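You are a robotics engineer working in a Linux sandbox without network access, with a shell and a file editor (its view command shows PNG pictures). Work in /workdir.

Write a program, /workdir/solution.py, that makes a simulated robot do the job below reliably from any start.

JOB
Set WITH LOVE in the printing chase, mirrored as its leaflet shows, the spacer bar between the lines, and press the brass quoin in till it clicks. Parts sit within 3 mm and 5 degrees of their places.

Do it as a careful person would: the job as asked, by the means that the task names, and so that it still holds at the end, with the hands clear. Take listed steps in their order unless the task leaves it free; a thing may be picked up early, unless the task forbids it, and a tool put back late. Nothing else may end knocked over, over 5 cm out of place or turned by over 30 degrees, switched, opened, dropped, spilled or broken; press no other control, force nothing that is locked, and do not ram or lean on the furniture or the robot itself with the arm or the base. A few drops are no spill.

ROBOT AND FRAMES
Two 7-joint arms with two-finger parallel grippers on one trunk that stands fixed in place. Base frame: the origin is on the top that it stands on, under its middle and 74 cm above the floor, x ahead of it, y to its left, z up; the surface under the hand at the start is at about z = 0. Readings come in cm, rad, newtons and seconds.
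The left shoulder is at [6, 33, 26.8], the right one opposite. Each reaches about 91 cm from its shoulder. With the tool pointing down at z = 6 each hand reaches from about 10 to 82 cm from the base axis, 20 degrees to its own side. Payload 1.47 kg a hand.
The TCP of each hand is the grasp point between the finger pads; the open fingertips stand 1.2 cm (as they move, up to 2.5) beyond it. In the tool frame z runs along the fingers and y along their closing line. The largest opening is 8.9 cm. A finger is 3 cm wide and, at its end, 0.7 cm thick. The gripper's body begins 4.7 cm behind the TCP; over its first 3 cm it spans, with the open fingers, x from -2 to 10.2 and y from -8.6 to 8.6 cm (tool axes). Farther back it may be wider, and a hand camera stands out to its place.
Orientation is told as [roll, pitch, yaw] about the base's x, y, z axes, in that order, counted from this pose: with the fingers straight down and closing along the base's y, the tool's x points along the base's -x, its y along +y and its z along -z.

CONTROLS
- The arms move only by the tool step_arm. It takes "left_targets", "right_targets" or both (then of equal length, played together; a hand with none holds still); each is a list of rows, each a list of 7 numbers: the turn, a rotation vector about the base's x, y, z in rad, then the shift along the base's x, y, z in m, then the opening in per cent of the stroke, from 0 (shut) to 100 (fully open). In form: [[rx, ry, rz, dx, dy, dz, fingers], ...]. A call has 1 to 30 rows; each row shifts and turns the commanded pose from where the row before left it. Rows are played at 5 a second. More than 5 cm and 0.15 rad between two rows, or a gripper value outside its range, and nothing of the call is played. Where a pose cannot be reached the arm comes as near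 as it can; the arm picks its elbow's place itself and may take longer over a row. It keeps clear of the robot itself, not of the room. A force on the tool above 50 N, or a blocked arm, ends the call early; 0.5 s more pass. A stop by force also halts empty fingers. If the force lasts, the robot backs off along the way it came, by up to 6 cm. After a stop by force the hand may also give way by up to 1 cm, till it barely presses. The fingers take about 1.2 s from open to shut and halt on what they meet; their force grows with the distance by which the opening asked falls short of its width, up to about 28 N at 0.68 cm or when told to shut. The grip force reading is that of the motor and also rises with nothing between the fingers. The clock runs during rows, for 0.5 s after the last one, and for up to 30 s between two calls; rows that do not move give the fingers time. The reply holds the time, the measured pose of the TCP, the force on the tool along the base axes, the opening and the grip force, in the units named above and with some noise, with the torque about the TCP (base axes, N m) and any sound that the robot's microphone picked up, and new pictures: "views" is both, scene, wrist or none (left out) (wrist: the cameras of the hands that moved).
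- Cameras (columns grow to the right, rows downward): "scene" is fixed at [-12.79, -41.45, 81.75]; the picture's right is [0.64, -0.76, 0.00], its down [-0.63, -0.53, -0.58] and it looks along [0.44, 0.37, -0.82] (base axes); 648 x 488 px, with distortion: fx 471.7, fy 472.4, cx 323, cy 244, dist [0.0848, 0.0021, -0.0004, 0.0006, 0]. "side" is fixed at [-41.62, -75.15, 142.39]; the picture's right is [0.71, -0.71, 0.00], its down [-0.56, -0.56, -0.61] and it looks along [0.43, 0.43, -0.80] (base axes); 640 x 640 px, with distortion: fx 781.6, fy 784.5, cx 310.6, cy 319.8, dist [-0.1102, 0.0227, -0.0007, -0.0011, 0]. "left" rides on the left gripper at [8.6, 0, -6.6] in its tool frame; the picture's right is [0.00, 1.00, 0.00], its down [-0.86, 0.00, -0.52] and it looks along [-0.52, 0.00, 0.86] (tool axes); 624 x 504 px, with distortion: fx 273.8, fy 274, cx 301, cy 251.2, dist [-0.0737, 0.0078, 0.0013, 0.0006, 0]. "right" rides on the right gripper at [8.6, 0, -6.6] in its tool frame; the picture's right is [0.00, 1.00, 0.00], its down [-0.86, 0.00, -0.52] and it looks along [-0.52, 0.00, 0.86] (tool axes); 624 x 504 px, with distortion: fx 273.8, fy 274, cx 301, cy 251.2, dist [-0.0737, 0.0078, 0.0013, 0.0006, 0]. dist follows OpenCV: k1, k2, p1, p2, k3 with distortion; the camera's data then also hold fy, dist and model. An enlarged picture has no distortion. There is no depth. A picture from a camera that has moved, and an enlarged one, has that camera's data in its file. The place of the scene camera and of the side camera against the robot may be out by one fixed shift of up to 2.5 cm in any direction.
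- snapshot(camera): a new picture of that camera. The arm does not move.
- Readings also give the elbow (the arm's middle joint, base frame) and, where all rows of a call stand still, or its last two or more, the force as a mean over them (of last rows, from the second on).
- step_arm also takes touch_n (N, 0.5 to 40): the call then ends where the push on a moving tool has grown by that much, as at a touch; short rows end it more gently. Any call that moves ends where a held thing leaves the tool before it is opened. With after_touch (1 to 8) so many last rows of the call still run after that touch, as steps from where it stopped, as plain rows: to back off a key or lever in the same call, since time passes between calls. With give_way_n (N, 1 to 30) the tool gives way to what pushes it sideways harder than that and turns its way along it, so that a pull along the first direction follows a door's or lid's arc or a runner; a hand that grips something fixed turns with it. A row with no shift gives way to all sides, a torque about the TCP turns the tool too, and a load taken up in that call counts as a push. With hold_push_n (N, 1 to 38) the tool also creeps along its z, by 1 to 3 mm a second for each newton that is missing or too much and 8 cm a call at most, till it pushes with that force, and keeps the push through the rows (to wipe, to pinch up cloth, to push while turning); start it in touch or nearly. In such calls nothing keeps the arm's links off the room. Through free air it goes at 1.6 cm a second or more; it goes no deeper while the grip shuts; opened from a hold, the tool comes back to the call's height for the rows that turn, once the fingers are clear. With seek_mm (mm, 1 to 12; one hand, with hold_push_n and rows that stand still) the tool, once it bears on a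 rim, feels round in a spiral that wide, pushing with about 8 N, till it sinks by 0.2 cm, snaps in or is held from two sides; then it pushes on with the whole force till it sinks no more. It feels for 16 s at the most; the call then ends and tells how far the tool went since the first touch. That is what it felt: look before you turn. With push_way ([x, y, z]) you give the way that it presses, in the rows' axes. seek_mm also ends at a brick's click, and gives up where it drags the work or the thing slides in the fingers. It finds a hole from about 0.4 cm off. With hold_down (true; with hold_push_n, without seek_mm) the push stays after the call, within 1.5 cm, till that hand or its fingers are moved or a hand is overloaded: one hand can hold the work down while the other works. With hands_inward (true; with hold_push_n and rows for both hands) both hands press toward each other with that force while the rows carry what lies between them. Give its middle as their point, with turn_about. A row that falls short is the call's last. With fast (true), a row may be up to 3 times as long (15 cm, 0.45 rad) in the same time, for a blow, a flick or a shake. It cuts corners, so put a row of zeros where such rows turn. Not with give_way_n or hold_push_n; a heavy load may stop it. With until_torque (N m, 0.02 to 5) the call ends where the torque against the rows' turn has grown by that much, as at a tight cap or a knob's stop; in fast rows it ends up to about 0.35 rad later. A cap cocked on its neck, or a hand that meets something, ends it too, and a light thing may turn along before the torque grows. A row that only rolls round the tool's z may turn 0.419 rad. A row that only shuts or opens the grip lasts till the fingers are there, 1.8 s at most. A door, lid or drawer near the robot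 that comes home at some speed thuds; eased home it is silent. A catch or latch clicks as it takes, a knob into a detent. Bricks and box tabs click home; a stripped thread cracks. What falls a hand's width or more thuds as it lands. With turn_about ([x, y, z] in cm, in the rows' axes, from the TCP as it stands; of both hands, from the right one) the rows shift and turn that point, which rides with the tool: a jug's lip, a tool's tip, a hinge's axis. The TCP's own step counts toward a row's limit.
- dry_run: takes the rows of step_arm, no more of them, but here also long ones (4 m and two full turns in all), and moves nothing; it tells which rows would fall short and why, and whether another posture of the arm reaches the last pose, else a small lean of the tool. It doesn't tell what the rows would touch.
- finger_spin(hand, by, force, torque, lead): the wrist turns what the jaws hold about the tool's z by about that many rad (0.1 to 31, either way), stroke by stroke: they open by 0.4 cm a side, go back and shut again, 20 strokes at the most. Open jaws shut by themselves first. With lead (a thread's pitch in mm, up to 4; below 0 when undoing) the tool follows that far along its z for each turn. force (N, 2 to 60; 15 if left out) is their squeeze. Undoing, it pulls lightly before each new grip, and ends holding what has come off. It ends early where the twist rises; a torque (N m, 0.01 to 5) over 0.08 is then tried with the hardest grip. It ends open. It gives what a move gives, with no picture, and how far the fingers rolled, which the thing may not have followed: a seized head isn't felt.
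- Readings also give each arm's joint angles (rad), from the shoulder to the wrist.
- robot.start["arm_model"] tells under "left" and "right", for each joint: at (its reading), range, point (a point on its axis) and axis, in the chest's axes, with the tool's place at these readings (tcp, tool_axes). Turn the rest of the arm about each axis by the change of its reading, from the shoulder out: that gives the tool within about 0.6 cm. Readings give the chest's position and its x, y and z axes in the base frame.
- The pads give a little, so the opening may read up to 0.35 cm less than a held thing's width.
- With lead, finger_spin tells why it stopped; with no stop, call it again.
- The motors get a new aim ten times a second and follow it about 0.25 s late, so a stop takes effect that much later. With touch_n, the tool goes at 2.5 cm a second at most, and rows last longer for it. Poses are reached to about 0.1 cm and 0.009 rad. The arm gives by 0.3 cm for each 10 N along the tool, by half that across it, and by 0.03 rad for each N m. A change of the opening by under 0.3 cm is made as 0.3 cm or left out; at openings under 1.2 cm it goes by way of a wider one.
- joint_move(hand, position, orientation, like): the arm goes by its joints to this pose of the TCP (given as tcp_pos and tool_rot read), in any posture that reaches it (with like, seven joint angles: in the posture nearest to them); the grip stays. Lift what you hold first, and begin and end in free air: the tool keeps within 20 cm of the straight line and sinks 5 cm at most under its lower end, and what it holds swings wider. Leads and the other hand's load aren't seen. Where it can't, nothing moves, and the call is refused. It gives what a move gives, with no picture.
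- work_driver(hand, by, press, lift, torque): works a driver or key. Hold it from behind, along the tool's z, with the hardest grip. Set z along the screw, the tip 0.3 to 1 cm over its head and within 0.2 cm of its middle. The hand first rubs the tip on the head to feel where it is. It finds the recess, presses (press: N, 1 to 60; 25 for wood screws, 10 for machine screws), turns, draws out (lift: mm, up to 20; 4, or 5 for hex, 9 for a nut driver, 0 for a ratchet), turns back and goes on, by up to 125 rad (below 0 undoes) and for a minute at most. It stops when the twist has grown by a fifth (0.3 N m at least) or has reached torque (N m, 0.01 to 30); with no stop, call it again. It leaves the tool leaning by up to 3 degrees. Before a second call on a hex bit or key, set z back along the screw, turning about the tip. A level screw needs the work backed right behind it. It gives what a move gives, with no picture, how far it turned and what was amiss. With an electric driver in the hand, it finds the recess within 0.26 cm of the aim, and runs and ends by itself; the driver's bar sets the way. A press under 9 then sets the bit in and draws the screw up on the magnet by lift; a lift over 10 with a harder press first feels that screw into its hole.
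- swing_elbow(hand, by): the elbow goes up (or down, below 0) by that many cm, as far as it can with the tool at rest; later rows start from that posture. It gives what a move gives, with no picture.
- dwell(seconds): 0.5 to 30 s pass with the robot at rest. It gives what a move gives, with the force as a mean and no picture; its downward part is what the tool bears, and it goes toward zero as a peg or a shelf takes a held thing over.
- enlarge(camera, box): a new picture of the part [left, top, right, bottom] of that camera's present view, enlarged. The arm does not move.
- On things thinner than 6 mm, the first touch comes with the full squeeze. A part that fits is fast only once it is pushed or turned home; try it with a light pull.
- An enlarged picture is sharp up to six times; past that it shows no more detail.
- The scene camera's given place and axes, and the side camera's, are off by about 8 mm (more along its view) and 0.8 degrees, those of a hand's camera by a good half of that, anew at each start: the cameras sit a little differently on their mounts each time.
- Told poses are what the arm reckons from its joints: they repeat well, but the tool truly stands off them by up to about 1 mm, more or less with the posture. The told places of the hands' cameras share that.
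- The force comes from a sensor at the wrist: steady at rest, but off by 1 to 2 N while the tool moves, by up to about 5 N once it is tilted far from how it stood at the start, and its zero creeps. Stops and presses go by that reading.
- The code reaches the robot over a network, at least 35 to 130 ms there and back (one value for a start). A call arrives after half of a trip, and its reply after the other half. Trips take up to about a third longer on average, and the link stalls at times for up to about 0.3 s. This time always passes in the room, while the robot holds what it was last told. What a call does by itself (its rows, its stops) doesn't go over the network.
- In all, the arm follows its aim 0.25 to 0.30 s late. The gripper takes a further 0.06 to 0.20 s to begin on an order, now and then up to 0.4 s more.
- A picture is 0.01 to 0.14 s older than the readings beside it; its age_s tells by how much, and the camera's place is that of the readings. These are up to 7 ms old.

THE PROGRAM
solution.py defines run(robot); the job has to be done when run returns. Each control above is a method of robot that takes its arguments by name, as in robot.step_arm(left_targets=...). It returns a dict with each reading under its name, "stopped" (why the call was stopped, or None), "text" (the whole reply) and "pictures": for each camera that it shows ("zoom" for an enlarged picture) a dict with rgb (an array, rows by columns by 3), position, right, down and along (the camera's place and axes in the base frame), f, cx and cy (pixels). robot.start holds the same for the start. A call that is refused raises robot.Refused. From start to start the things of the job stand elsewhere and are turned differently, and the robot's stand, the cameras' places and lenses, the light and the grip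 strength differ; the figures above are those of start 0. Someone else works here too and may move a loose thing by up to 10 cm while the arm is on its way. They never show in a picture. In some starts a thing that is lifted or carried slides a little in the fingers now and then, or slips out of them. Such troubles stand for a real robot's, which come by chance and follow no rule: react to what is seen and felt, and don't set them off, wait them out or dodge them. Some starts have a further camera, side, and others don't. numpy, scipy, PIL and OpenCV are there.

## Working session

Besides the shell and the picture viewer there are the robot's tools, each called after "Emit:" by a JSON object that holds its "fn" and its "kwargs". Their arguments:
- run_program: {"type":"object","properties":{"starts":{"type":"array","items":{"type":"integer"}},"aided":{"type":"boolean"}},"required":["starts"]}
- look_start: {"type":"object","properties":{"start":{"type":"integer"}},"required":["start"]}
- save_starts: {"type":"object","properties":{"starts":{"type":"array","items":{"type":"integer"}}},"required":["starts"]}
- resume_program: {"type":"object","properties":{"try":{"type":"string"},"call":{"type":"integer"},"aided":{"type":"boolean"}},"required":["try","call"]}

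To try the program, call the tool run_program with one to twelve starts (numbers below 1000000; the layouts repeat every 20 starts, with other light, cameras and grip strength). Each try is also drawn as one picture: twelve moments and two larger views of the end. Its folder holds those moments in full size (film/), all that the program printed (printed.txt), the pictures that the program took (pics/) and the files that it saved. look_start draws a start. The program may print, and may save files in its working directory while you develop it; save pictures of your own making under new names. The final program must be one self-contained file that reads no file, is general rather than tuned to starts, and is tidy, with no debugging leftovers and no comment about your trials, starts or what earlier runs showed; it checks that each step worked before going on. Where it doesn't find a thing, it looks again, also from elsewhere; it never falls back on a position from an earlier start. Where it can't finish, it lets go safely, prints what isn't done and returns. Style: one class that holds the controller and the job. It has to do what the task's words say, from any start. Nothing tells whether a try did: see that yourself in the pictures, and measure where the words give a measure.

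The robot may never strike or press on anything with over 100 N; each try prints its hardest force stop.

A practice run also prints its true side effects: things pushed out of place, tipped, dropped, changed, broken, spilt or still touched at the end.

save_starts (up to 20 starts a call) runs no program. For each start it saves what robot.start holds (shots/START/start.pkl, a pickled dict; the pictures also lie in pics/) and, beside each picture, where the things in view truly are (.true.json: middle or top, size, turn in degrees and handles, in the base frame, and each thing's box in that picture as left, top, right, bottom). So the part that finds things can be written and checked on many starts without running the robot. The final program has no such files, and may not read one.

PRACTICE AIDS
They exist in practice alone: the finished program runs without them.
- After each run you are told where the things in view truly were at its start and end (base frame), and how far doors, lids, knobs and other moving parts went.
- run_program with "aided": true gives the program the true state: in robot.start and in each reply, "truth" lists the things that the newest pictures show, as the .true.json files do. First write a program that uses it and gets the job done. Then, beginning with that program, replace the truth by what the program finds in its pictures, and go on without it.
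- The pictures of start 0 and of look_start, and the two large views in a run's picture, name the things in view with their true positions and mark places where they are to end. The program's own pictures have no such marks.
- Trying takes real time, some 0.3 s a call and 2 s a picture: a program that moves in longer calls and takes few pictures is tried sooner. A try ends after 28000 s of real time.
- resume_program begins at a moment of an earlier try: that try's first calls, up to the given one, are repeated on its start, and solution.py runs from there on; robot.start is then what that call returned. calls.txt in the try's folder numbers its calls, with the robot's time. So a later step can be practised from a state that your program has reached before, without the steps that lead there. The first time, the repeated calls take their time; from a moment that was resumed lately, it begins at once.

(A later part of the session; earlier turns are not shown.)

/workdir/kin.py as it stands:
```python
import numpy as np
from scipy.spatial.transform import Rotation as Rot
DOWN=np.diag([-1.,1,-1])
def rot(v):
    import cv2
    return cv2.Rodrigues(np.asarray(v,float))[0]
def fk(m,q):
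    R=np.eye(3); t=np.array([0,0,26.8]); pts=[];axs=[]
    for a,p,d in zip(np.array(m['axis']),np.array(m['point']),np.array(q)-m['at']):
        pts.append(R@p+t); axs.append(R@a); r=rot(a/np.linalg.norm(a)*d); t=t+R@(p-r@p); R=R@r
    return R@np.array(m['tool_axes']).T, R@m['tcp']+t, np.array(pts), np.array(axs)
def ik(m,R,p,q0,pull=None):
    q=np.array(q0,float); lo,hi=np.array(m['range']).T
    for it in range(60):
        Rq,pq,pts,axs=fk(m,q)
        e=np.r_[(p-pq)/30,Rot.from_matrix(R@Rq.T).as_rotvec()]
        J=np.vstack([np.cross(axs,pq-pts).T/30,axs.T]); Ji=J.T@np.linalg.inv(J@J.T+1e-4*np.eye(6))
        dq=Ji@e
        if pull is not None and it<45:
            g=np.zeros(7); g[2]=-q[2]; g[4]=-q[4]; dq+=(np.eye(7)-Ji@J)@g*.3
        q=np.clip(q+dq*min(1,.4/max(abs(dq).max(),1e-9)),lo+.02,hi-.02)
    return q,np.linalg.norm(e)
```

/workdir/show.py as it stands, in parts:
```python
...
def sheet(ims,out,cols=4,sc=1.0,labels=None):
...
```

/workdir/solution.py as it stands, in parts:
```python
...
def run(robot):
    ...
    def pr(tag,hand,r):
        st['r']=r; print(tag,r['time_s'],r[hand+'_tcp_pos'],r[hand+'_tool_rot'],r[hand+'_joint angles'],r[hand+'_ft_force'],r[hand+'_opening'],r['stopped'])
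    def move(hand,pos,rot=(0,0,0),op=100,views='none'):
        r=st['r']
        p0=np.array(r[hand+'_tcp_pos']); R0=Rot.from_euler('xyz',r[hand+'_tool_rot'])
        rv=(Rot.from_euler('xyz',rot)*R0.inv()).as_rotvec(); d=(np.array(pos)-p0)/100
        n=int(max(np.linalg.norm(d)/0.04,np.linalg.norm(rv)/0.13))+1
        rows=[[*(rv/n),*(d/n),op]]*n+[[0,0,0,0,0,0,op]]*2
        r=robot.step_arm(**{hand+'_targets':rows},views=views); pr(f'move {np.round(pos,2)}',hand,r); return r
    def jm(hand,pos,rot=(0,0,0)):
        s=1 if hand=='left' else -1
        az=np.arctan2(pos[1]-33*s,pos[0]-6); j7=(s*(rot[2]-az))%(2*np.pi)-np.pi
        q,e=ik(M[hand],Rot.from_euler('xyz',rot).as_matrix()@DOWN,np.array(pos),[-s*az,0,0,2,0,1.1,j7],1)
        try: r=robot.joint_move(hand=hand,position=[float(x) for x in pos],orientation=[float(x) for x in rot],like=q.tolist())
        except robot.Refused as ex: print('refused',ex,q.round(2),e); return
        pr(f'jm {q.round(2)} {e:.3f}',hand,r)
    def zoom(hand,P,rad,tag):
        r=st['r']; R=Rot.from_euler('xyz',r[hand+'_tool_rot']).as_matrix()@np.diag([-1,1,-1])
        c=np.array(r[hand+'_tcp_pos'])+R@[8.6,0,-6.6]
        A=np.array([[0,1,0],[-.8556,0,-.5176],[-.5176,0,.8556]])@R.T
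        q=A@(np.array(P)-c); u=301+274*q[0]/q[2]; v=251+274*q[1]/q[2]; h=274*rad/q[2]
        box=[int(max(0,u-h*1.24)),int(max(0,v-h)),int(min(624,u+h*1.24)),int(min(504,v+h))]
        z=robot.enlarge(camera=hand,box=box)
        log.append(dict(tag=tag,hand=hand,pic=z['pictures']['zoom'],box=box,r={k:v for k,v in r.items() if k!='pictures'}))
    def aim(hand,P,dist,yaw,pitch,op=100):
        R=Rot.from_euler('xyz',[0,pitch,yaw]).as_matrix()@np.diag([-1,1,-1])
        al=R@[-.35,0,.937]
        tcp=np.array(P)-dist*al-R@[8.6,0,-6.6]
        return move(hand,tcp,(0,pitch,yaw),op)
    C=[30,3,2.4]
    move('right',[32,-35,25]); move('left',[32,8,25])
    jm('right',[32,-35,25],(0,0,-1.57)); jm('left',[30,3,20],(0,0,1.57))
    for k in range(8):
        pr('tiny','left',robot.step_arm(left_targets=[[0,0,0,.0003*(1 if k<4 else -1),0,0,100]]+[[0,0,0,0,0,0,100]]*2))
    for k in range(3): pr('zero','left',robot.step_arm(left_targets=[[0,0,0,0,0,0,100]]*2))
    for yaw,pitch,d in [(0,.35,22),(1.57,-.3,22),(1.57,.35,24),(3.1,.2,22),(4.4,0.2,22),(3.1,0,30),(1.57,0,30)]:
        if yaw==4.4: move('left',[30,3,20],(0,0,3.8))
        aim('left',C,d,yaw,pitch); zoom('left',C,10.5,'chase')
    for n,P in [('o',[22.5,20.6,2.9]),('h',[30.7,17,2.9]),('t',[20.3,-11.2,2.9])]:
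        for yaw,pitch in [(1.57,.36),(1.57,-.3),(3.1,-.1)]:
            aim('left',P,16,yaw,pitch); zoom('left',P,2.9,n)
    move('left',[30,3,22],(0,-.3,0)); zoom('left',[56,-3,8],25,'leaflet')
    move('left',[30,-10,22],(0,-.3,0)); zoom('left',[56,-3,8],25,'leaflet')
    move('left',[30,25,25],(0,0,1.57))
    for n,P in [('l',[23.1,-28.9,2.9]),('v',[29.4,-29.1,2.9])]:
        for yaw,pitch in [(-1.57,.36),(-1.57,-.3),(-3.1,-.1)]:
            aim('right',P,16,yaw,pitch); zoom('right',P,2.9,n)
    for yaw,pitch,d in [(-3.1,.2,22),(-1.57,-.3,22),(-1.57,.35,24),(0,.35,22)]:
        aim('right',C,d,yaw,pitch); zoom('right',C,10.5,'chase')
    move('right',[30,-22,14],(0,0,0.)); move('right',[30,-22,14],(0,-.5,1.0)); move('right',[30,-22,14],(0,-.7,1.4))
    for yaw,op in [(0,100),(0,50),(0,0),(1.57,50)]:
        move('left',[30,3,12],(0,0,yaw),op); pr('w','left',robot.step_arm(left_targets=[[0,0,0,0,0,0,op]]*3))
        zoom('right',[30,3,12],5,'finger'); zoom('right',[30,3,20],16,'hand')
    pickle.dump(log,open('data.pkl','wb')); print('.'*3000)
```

View /workdir/v/a.png

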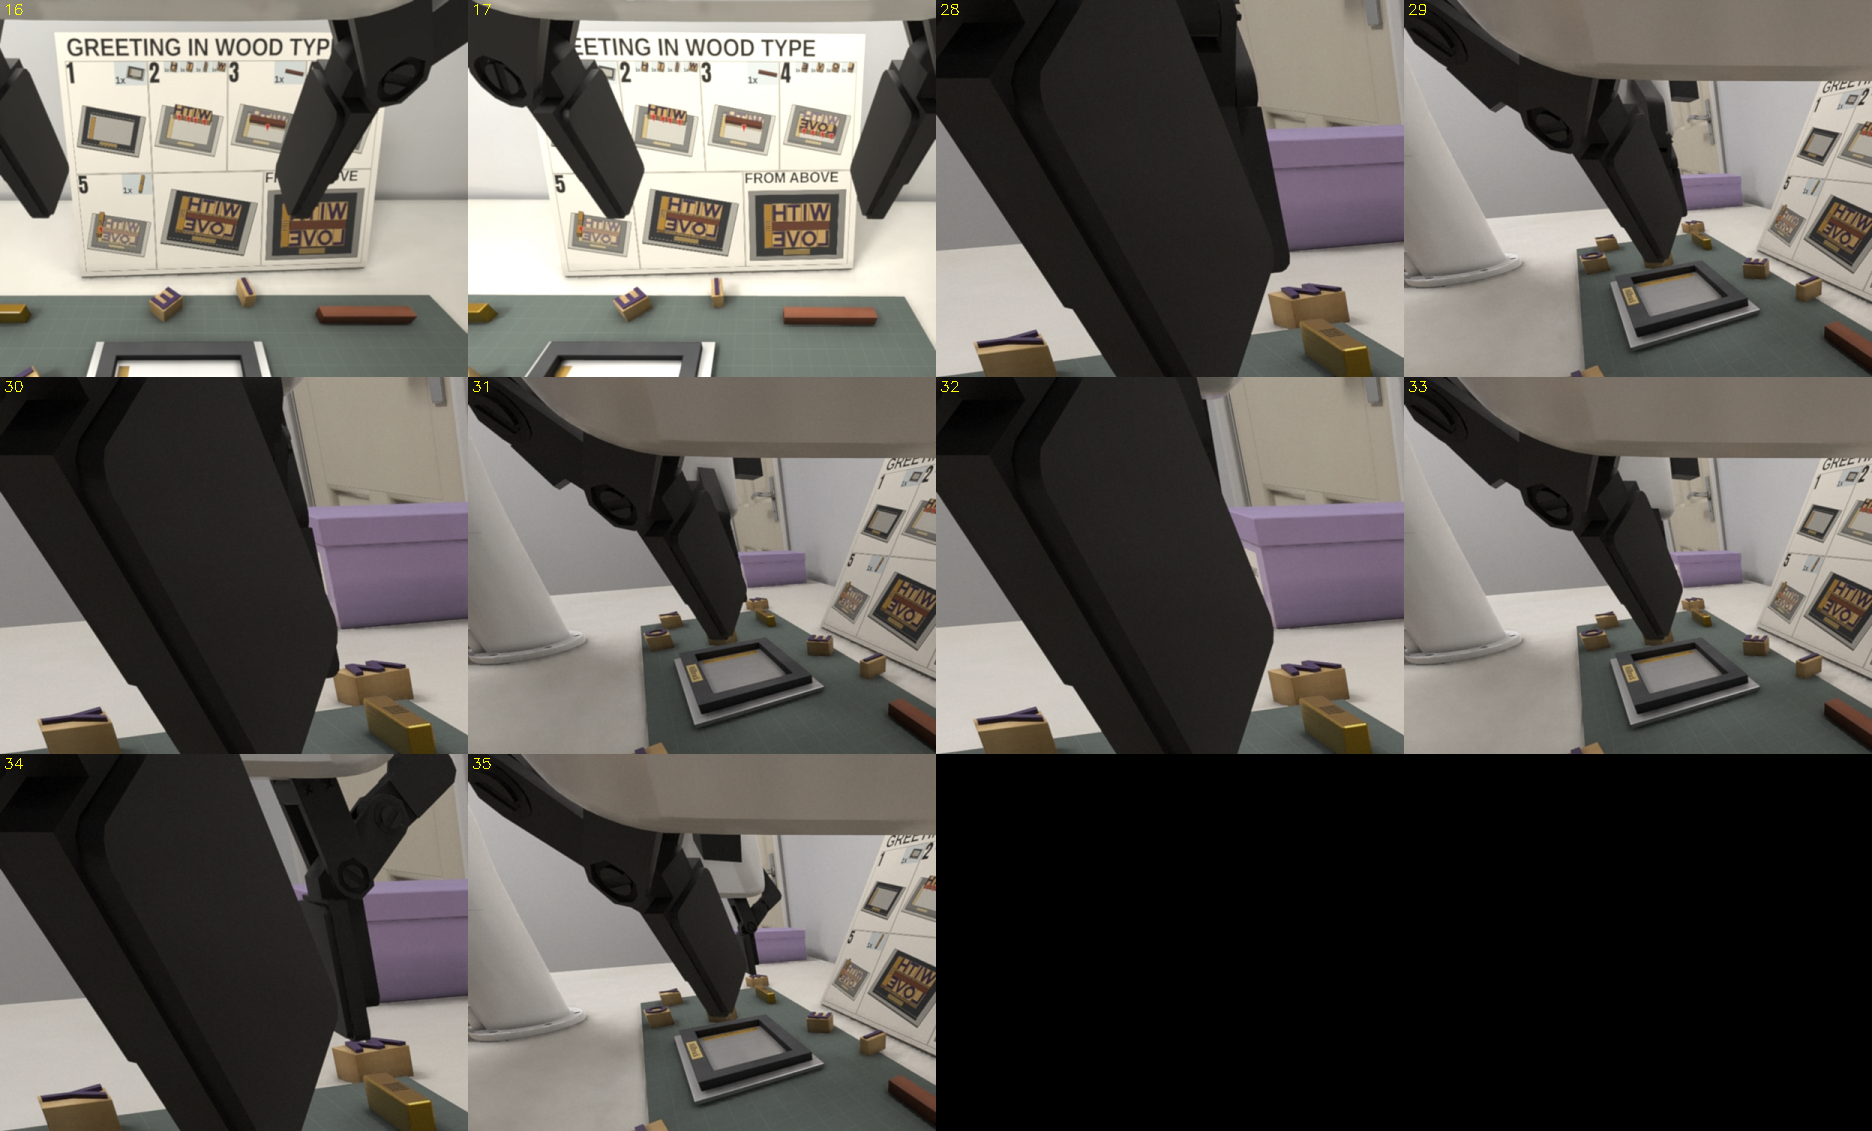

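```bash
cd /workdir; python3 - <<'EOF'
s=open('solution.py').read()
s=s[:s.index("    C=[30,3,2.4]")]+'''    C=[30,3,2.4]
    move('right',[32,-35,25]); move('left',[32,8,25])
    jm('left',[30,3,20],(0,0,1.57)); move('left',[30,3,6],(0,0,1.57))
    Z=[[0,0,0,0,0,0,100]]
    def step(d,n=1,z=2):
        pr(f'step {d}','left',robot.step_arm(left_targets=[[0,0,0,*(np.array(d)/100/n),100]]*n+Z*z))
    for d in [.05]*5+[-.05]*5: step([d,0,0]); zoom('left',[30,0,2.4],5,'s')
    for d in [.1]*4+[-.1]*4+[.2]*2+[-.2]*2: step([d,0,0]); zoom('left',[30,0,2.4],5,'s')
    for d in [.1]*3+[-.1]*3: step([0,0,d])
    for k in range(4):
        pr('loop','left',robot.step_arm(left_targets=[[0,0,0,0,0,.01,100],[0,0,0,0,0,-.01,100]]+Z*2))
    for k in range(4):
        step([0,0,1],2); step([0,0,-1],2)
    for k in range(3):
        pr('yaw','left',robot.step_arm(left_targets=[[0,0,.004,0,0,0,100]]+Z*2))
    for k in range(3):
        pr('pitch','left',robot.step_arm(left_targets=[[.004,0,0,0,0,0,100]]+Z*2))
    move('left',[30,3,12],(0,0,1.57))
    jm('right',[25,-22,15],(0,0,-1.57)); move('right',[25,-22,15],(0,0,0)); move('right',[22,-15,15],(0,-.6,0))
    for yaw,op in [(1.57,100),(1.57,40),(1.57,0),(3.14,40)]:
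        move('left',[38,4,9],(0,0,yaw),op); pr('w','left',robot.step_arm(left_targets=[[0,0,0,0,0,0,op]]*3))
        zoom('right',[38,4,9],5,'finger'); zoom('right',[38,4,17],14,'hand')
        p=robot.start['pictures']['scene']; q=np.array([p['right'],p['down'],p['along']])@(np.array([38,4,15])-p['position']); u,v=q[:2]/q[2]*p['f']+[p['cx'],p['cy']]
        z=robot.enlarge(camera='scene',box=[int(u-80),int(v-70),int(u+80),int(v+60)]); log.append(dict(tag='scene',pic=z['pictures']['zoom']))
    pickle.dump(log,open('data.pkl','wb')); print(' '*3000)
'''
open('solution.py','w').write(s)
EOF
```

```text
(no output)
```

Emit:
{"fn": "run_program", "kwargs": {"starts": [5], "aided": true}}

```text
start 5: the program ran to its end; ended at 90 s after 96 calls; force stops 0; side effects: none; picture: runs/005_start5/film.png
truly, at the start (base frame, cm): wooden w letter middle [38.3, 39.4, 1.2], turned 173.0 degrees; wooden i letter middle [32.5, -15.9, 1.8], turned -92.0 degrees; wooden t letter middle [31.9, -9.4, 1.8], turned -54.0 degrees; wooden h letter middle [25.0, 25.3, 1.8], turned -87.0 degrees; wooden l letter middle [4.3, -17.6, 1.2], turned -26.0 degrees; wooden o letter middle [16.5, 20.8, 1.2], turned -73.0 degrees; wooden v letter middle [29.7, -27.2, 1.8], turned 172.0 degrees; wooden e letter middle [40.9, 14.2, 1.8], turned -20.0 degrees; brown spacer bar middle [40.0, -19.0, 1.3], turned -90.0 degrees; brass spring quoin middle [40.0, 25.0, 1.6], turned 0.0 degrees; greeting leaflet middle [59.6, 6.8, 13.3], turned -84.0 degrees; wooden u letter middle [25.0, -19.3, 1.8], turned -88.0 degrees; iron printing chase middle [30.0, 3.0, 1.5], turned -90.0 degrees; type project board middle [32.0, 3.0, 0.3], turned -90.0 degrees; wooden y letter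 middle [25.0, 32.1, 1.8], turned -89.0 degrees
truly, at the end (base frame, cm): wooden w letter middle [38.3, 39.4, 1.2], turned 173.0 degrees; wooden i letter middle [32.5, -15.9, 1.8], turned -92.0 degrees; wooden t letter middle [31.9, -9.4, 1.8], turned -54.0 degrees; wooden h letter middle [25.0, 25.3, 1.8], turned -87.0 degrees; wooden l letter middle [4.3, -17.6, 1.2], turned -26.0 degrees; wooden o letter middle [16.5, 20.8, 1.2], turned -73.0 degrees; wooden v letter middle [29.7, -27.2, 1.8], turned 172.0 degrees; wooden e letter middle [40.9, 14.2, 1.8], turned -20.0 degrees; brown spacer bar middle [40.0, -19.0, 1.3], turned -90.0 degrees; brass spring quoin middle [40.0, 25.0, 1.6], turned 0.0 degrees; type project board middle [32.0, 3.0, 0.3], turned -90.0 degrees; iron printing chase middle [30.0, 3.0, 1.5], turned -90.0 degrees; wooden u letter middle [25.0, -19.3, 1.8], turned -88.0 degrees; greeting leaflet middle [59.6, 6.8, 13.3], turned -84.0 degrees; wooden y letter middle [25.0, 32.1, 1.8], turned -89.0 degrees
```

```bash
cd /workdir; sed -n 4,50p runs/005*/printed.txt | sed 's/\] \[[^]]*\] 8.8.*/]/' | cut -c1-220; python3 -c "
import pickle,show
L=pickle.load(open('runs/005_start5/data.pkl','rb'))
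a=[(i,l) for i,l in enumerate(L) if l['tag'] in ('finger','hand','scene')]
show.sheet([l['pic']['rgb'][::-1,::-1] if l['tag']!='scene' else l['pic']['rgb'] for i,l in a],'v/a.png',3,0.7,[i for i,l in a])
"
```

```text
move [30  3  6] 8.1 [30.02, 3.04, 5.97] [-0.002, 0.003, 1.564] [0.853, 0.035, 0.042, 2.56, -0.002, 0.541, -0.682]
step [0.05, 0, 0] 9.3 [30.02, 3.04, 5.98] [-0.002, 0.003, 1.564] [0.853, 0.035, 0.042, 2.56, -0.002, 0.541, -0.682]
step [0.05, 0, 0] 10.5 [30.1, 3.03, 5.99] [-0.002, 0.003, 1.564] [0.852, 0.038, 0.04, 2.559, -0.002, 0.541, -0.684]
step [0.05, 0, 0] 11.8 [30.1, 3.03, 6.0] [-0.002, 0.003, 1.564] [0.852, 0.037, 0.04, 2.559, -0.002, 0.541, -0.684]
step [0.05, 0, 0] 13.1 [30.2, 3.02, 5.97] [-0.002, 0.003, 1.564] [0.852, 0.04, 0.04, 2.557, -0.002, 0.541, -0.686]
step [0.05, 0, 0] 14.4 [30.19, 3.02, 5.97] [-0.002, 0.003, 1.564] [0.852, 0.04, 0.04, 2.557, -0.002, 0.541, -0.686]
step [-0.05, 0, 0] 15.6 [30.19, 3.02, 5.97] [-0.002, 0.003, 1.564] [0.852, 0.04, 0.04, 2.557, -0.002, 0.541, -0.686]
step [-0.05, 0, 0] 16.9 [30.19, 3.02, 5.97] [-0.002, 0.003, 1.564] [0.852, 0.04, 0.04, 2.557, -0.002, 0.541, -0.686]
step [-0.05, 0, 0] 18.2 [30.1, 3.03, 5.99] [-0.002, 0.003, 1.564] [0.852, 0.038, 0.04, 2.559, -0.002, 0.541, -0.684]
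step [-0.05, 0, 0] 19.5 [30.1, 3.03, 5.99] [-0.002, 0.003, 1.564] [0.852, 0.038, 0.04, 2.559, -0.002, 0.541, -0.684]
step [-0.05, 0, 0] 20.8 [30.02, 3.02, 5.98] [-0.003, 0.003, 1.564] [0.853, 0.037, 0.042, 2.56, -0.002, 0.539, -0.682]
step [0.1, 0, 0] 22.0 [30.1, 3.02, 5.98] [-0.002, 0.003, 1.564] [0.852, 0.038, 0.042, 2.559, -0.002, 0.541, -0.684]
step [0.1, 0, 0] 23.3 [30.21, 3.02, 5.95] [-0.002, 0.003, 1.564] [0.85, 0.04, 0.04, 2.557, -0.002, 0.541, -0.686]
step [0.1, 0, 0] 24.6 [30.3, 3.01, 5.96] [-0.002, 0.003, 1.564] [0.85, 0.042, 0.04, 2.553, -0.002, 0.541, -0.688]
step [0.1, 0, 0] 25.9 [30.41, 3.02, 5.97] [-0.002, 0.003, 1.564] [0.848, 0.044, 0.038, 2.552, -0.002, 0.541, -0.689]
step [-0.1, 0, 0] 27.1 [30.31, 3.02, 5.95] [-0.003, 0.003, 1.564] [0.85, 0.042, 0.04, 2.553, -0.002, 0.541, -0.688]
step [-0.1, 0, 0] 28.4 [30.19, 3.03, 5.95] [-0.003, 0.003, 1.564] [0.85, 0.04, 0.04, 2.557, -0.002, 0.539, -0.686]
step [-0.1, 0, 0] 29.7 [30.09, 3.03, 5.94] [-0.003, 0.003, 1.564] [0.852, 0.038, 0.042, 2.559, -0.002, 0.539, -0.684]
step [-0.1, 0, 0] 31.0 [30.01, 3.04, 6.04] [-0.002, 0.003, 1.564] [0.852, 0.033, 0.044, 2.56, -0.002, 0.543, -0.682]
step [0.2, 0, 0] 32.3 [30.22, 3.03, 6.04] [-0.002, 0.003, 1.564] [0.85, 0.038, 0.042, 2.555, -0.002, 0.543, -0.686]
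step [0.2, 0, 0] 33.5 [30.4, 2.99, 6.03] [-0.002, 0.003, 1.564] [0.846, 0.042, 0.04, 2.552, -0.002, 0.545, -0.689]
step [-0.2, 0, 0] 34.8 [30.22, 3.03, 6.04] [-0.002, 0.003, 1.564] [0.85, 0.038, 0.042, 2.555, -0.002, 0.543, -0.686]
step [-0.2, 0, 0] 36.1 [30.0, 3.06, 6.03] [-0.002, 0.003, 1.564] [0.85, 0.035, 0.044, 2.56, -0.002, 0.541, -0.682]
step [0, 0, 0.1] 37.5 [30.01, 3.01, 6.15] [-0.003, 0.003, 1.564] [0.85, 0.031, 0.044, 2.56, -0.002, 0.545, -0.682]
step [0, 0, 0.1] 38.7 [30.01, 3.02, 6.23] [-0.003, 0.003, 1.564] [0.85, 0.03, 0.044, 2.56, -0.002, 0.548, -0.682]
step [0, 0, 0.1] 39.9 [30.02, 3.03, 6.31] [-0.003, 0.003, 1.564] [0.85, 0.026, 0.044, 2.559, -0.002, 0.552, -0.682]
step [0, 0, -0.1] 41.1 [30.01, 3.03, 6.21] [-0.002, 0.003, 1.564] [0.85, 0.03, 0.044, 2.56, -0.002, 0.548, -0.682]
step [0, 0, -0.1] 42.3 [30.01, 3.05, 6.11] [-0.002, 0.003, 1.564] [0.85, 0.031, 0.045, 2.56, -0.002, 0.545, -0.682]
step [0, 0, -0.1] 43.5 [30.02, 3.04, 5.98] [-0.002, 0.003, 1.564] [0.85, 0.035, 0.045, 2.56, -0.002, 0.541, -0.682]
loop 44.9 [29.99, 3.08, 5.97] [-0.002, 0.003, 1.564] [0.848, 0.035, 0.047, 2.562, -0.002, 0.541, -0.682]
loop 46.3 [29.99, 3.06, 5.96] [-0.002, 0.003, 1.564] [0.846, 0.035, 0.049, 2.562, -0.002, 0.539, -0.682]
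loop 47.7 [30.03, 3.01, 5.96] [-0.002, 0.003, 1.564] [0.843, 0.037, 0.051, 2.56, -0.002, 0.541, -0.681]
loop 49.1 [29.95, 3.11, 6.0] [-0.002, 0.003, 1.564] [0.841, 0.033, 0.052, 2.564, -0.002, 0.539, -0.681]
step [0, 0, 1] 50.5 [29.97, 3.04, 7.03] [-0.003, 0.003, 1.564] [0.841, 0.005, 0.054, 2.557, 0.0, 0.574, -0.684]
step [0, 0, -1] 51.9 [30.01, 3.05, 5.98] [-0.002, 0.003, 1.564] [0.84, 0.035, 0.056, 2.56, -0.002, 0.541, -0.681]
step [0, 0, 1] 53.3 [30.04, 3.03, 6.97] [-0.003, 0.003, 1.564] [0.838, 0.009, 0.058, 2.555, 0.0, 0.572, -0.684]
step [0, 0, -1] 54.7 [29.99, 3.04, 6.01] [-0.003, 0.005, 1.564] [0.836, 0.035, 0.058, 2.56, -0.002, 0.541, -0.681]
step [0, 0, 1] 56.1 [30.0, 3.04, 7.05] [-0.003, 0.005, 1.564] [0.836, 0.005, 0.059, 2.557, 0.0, 0.576, -0.684]
step [0, 0, -1] 57.5 [29.98, 3.06, 5.99] [-0.002, 0.003, 1.564] [0.834, 0.035, 0.061, 2.562, -0.003, 0.541, -0.681]
step [0, 0, 1] 58.9 [29.99, 3.06, 7.01] [-0.003, 0.003, 1.564] [0.833, 0.005, 0.063, 2.557, 0.0, 0.574, -0.684]
step [0, 0, -1] 60.3 [30.0, 3.04, 6.0] [-0.002, 0.003, 1.564] [0.833, 0.035, 0.063, 2.562, -0.003, 0.541, -0.681]
yaw 61.5 [30.0, 3.04, 6.0] [-0.002, 0.004, 1.573] [0.833, 0.035, 0.063, 2.562, -0.003, 0.541, -0.672]
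yaw 62.7 [30.0, 3.04, 6.0] [-0.002, 0.004, 1.573] [0.833, 0.035, 0.063, 2.562, -0.003, 0.541, -0.672]
yaw 63.9 [30.0, 3.04, 6.0] [-0.002, 0.004, 1.581] [0.833, 0.035, 0.063, 2.562, -0.003, 0.541, -0.663]
pitch 65.1 [30.0, 3.04, 6.0] [-0.002, 0.004, 1.581] [0.833, 0.035, 0.063, 2.562, -0.003, 0.541, -0.663]
pitch 66.3 [30.0, 3.03, 5.99] [-0.004, -0.005, 1.581] [0.834, 0.038, 0.063, 2.555, -0.016, 0.55, -0.651]
pitch 67.5 [30.0, 3.03, 5.99] [-0.004, -0.005, 1.581] [0.834, 0.038, 0.063, 2.555, -0.016, 0.55, -0.651]
```

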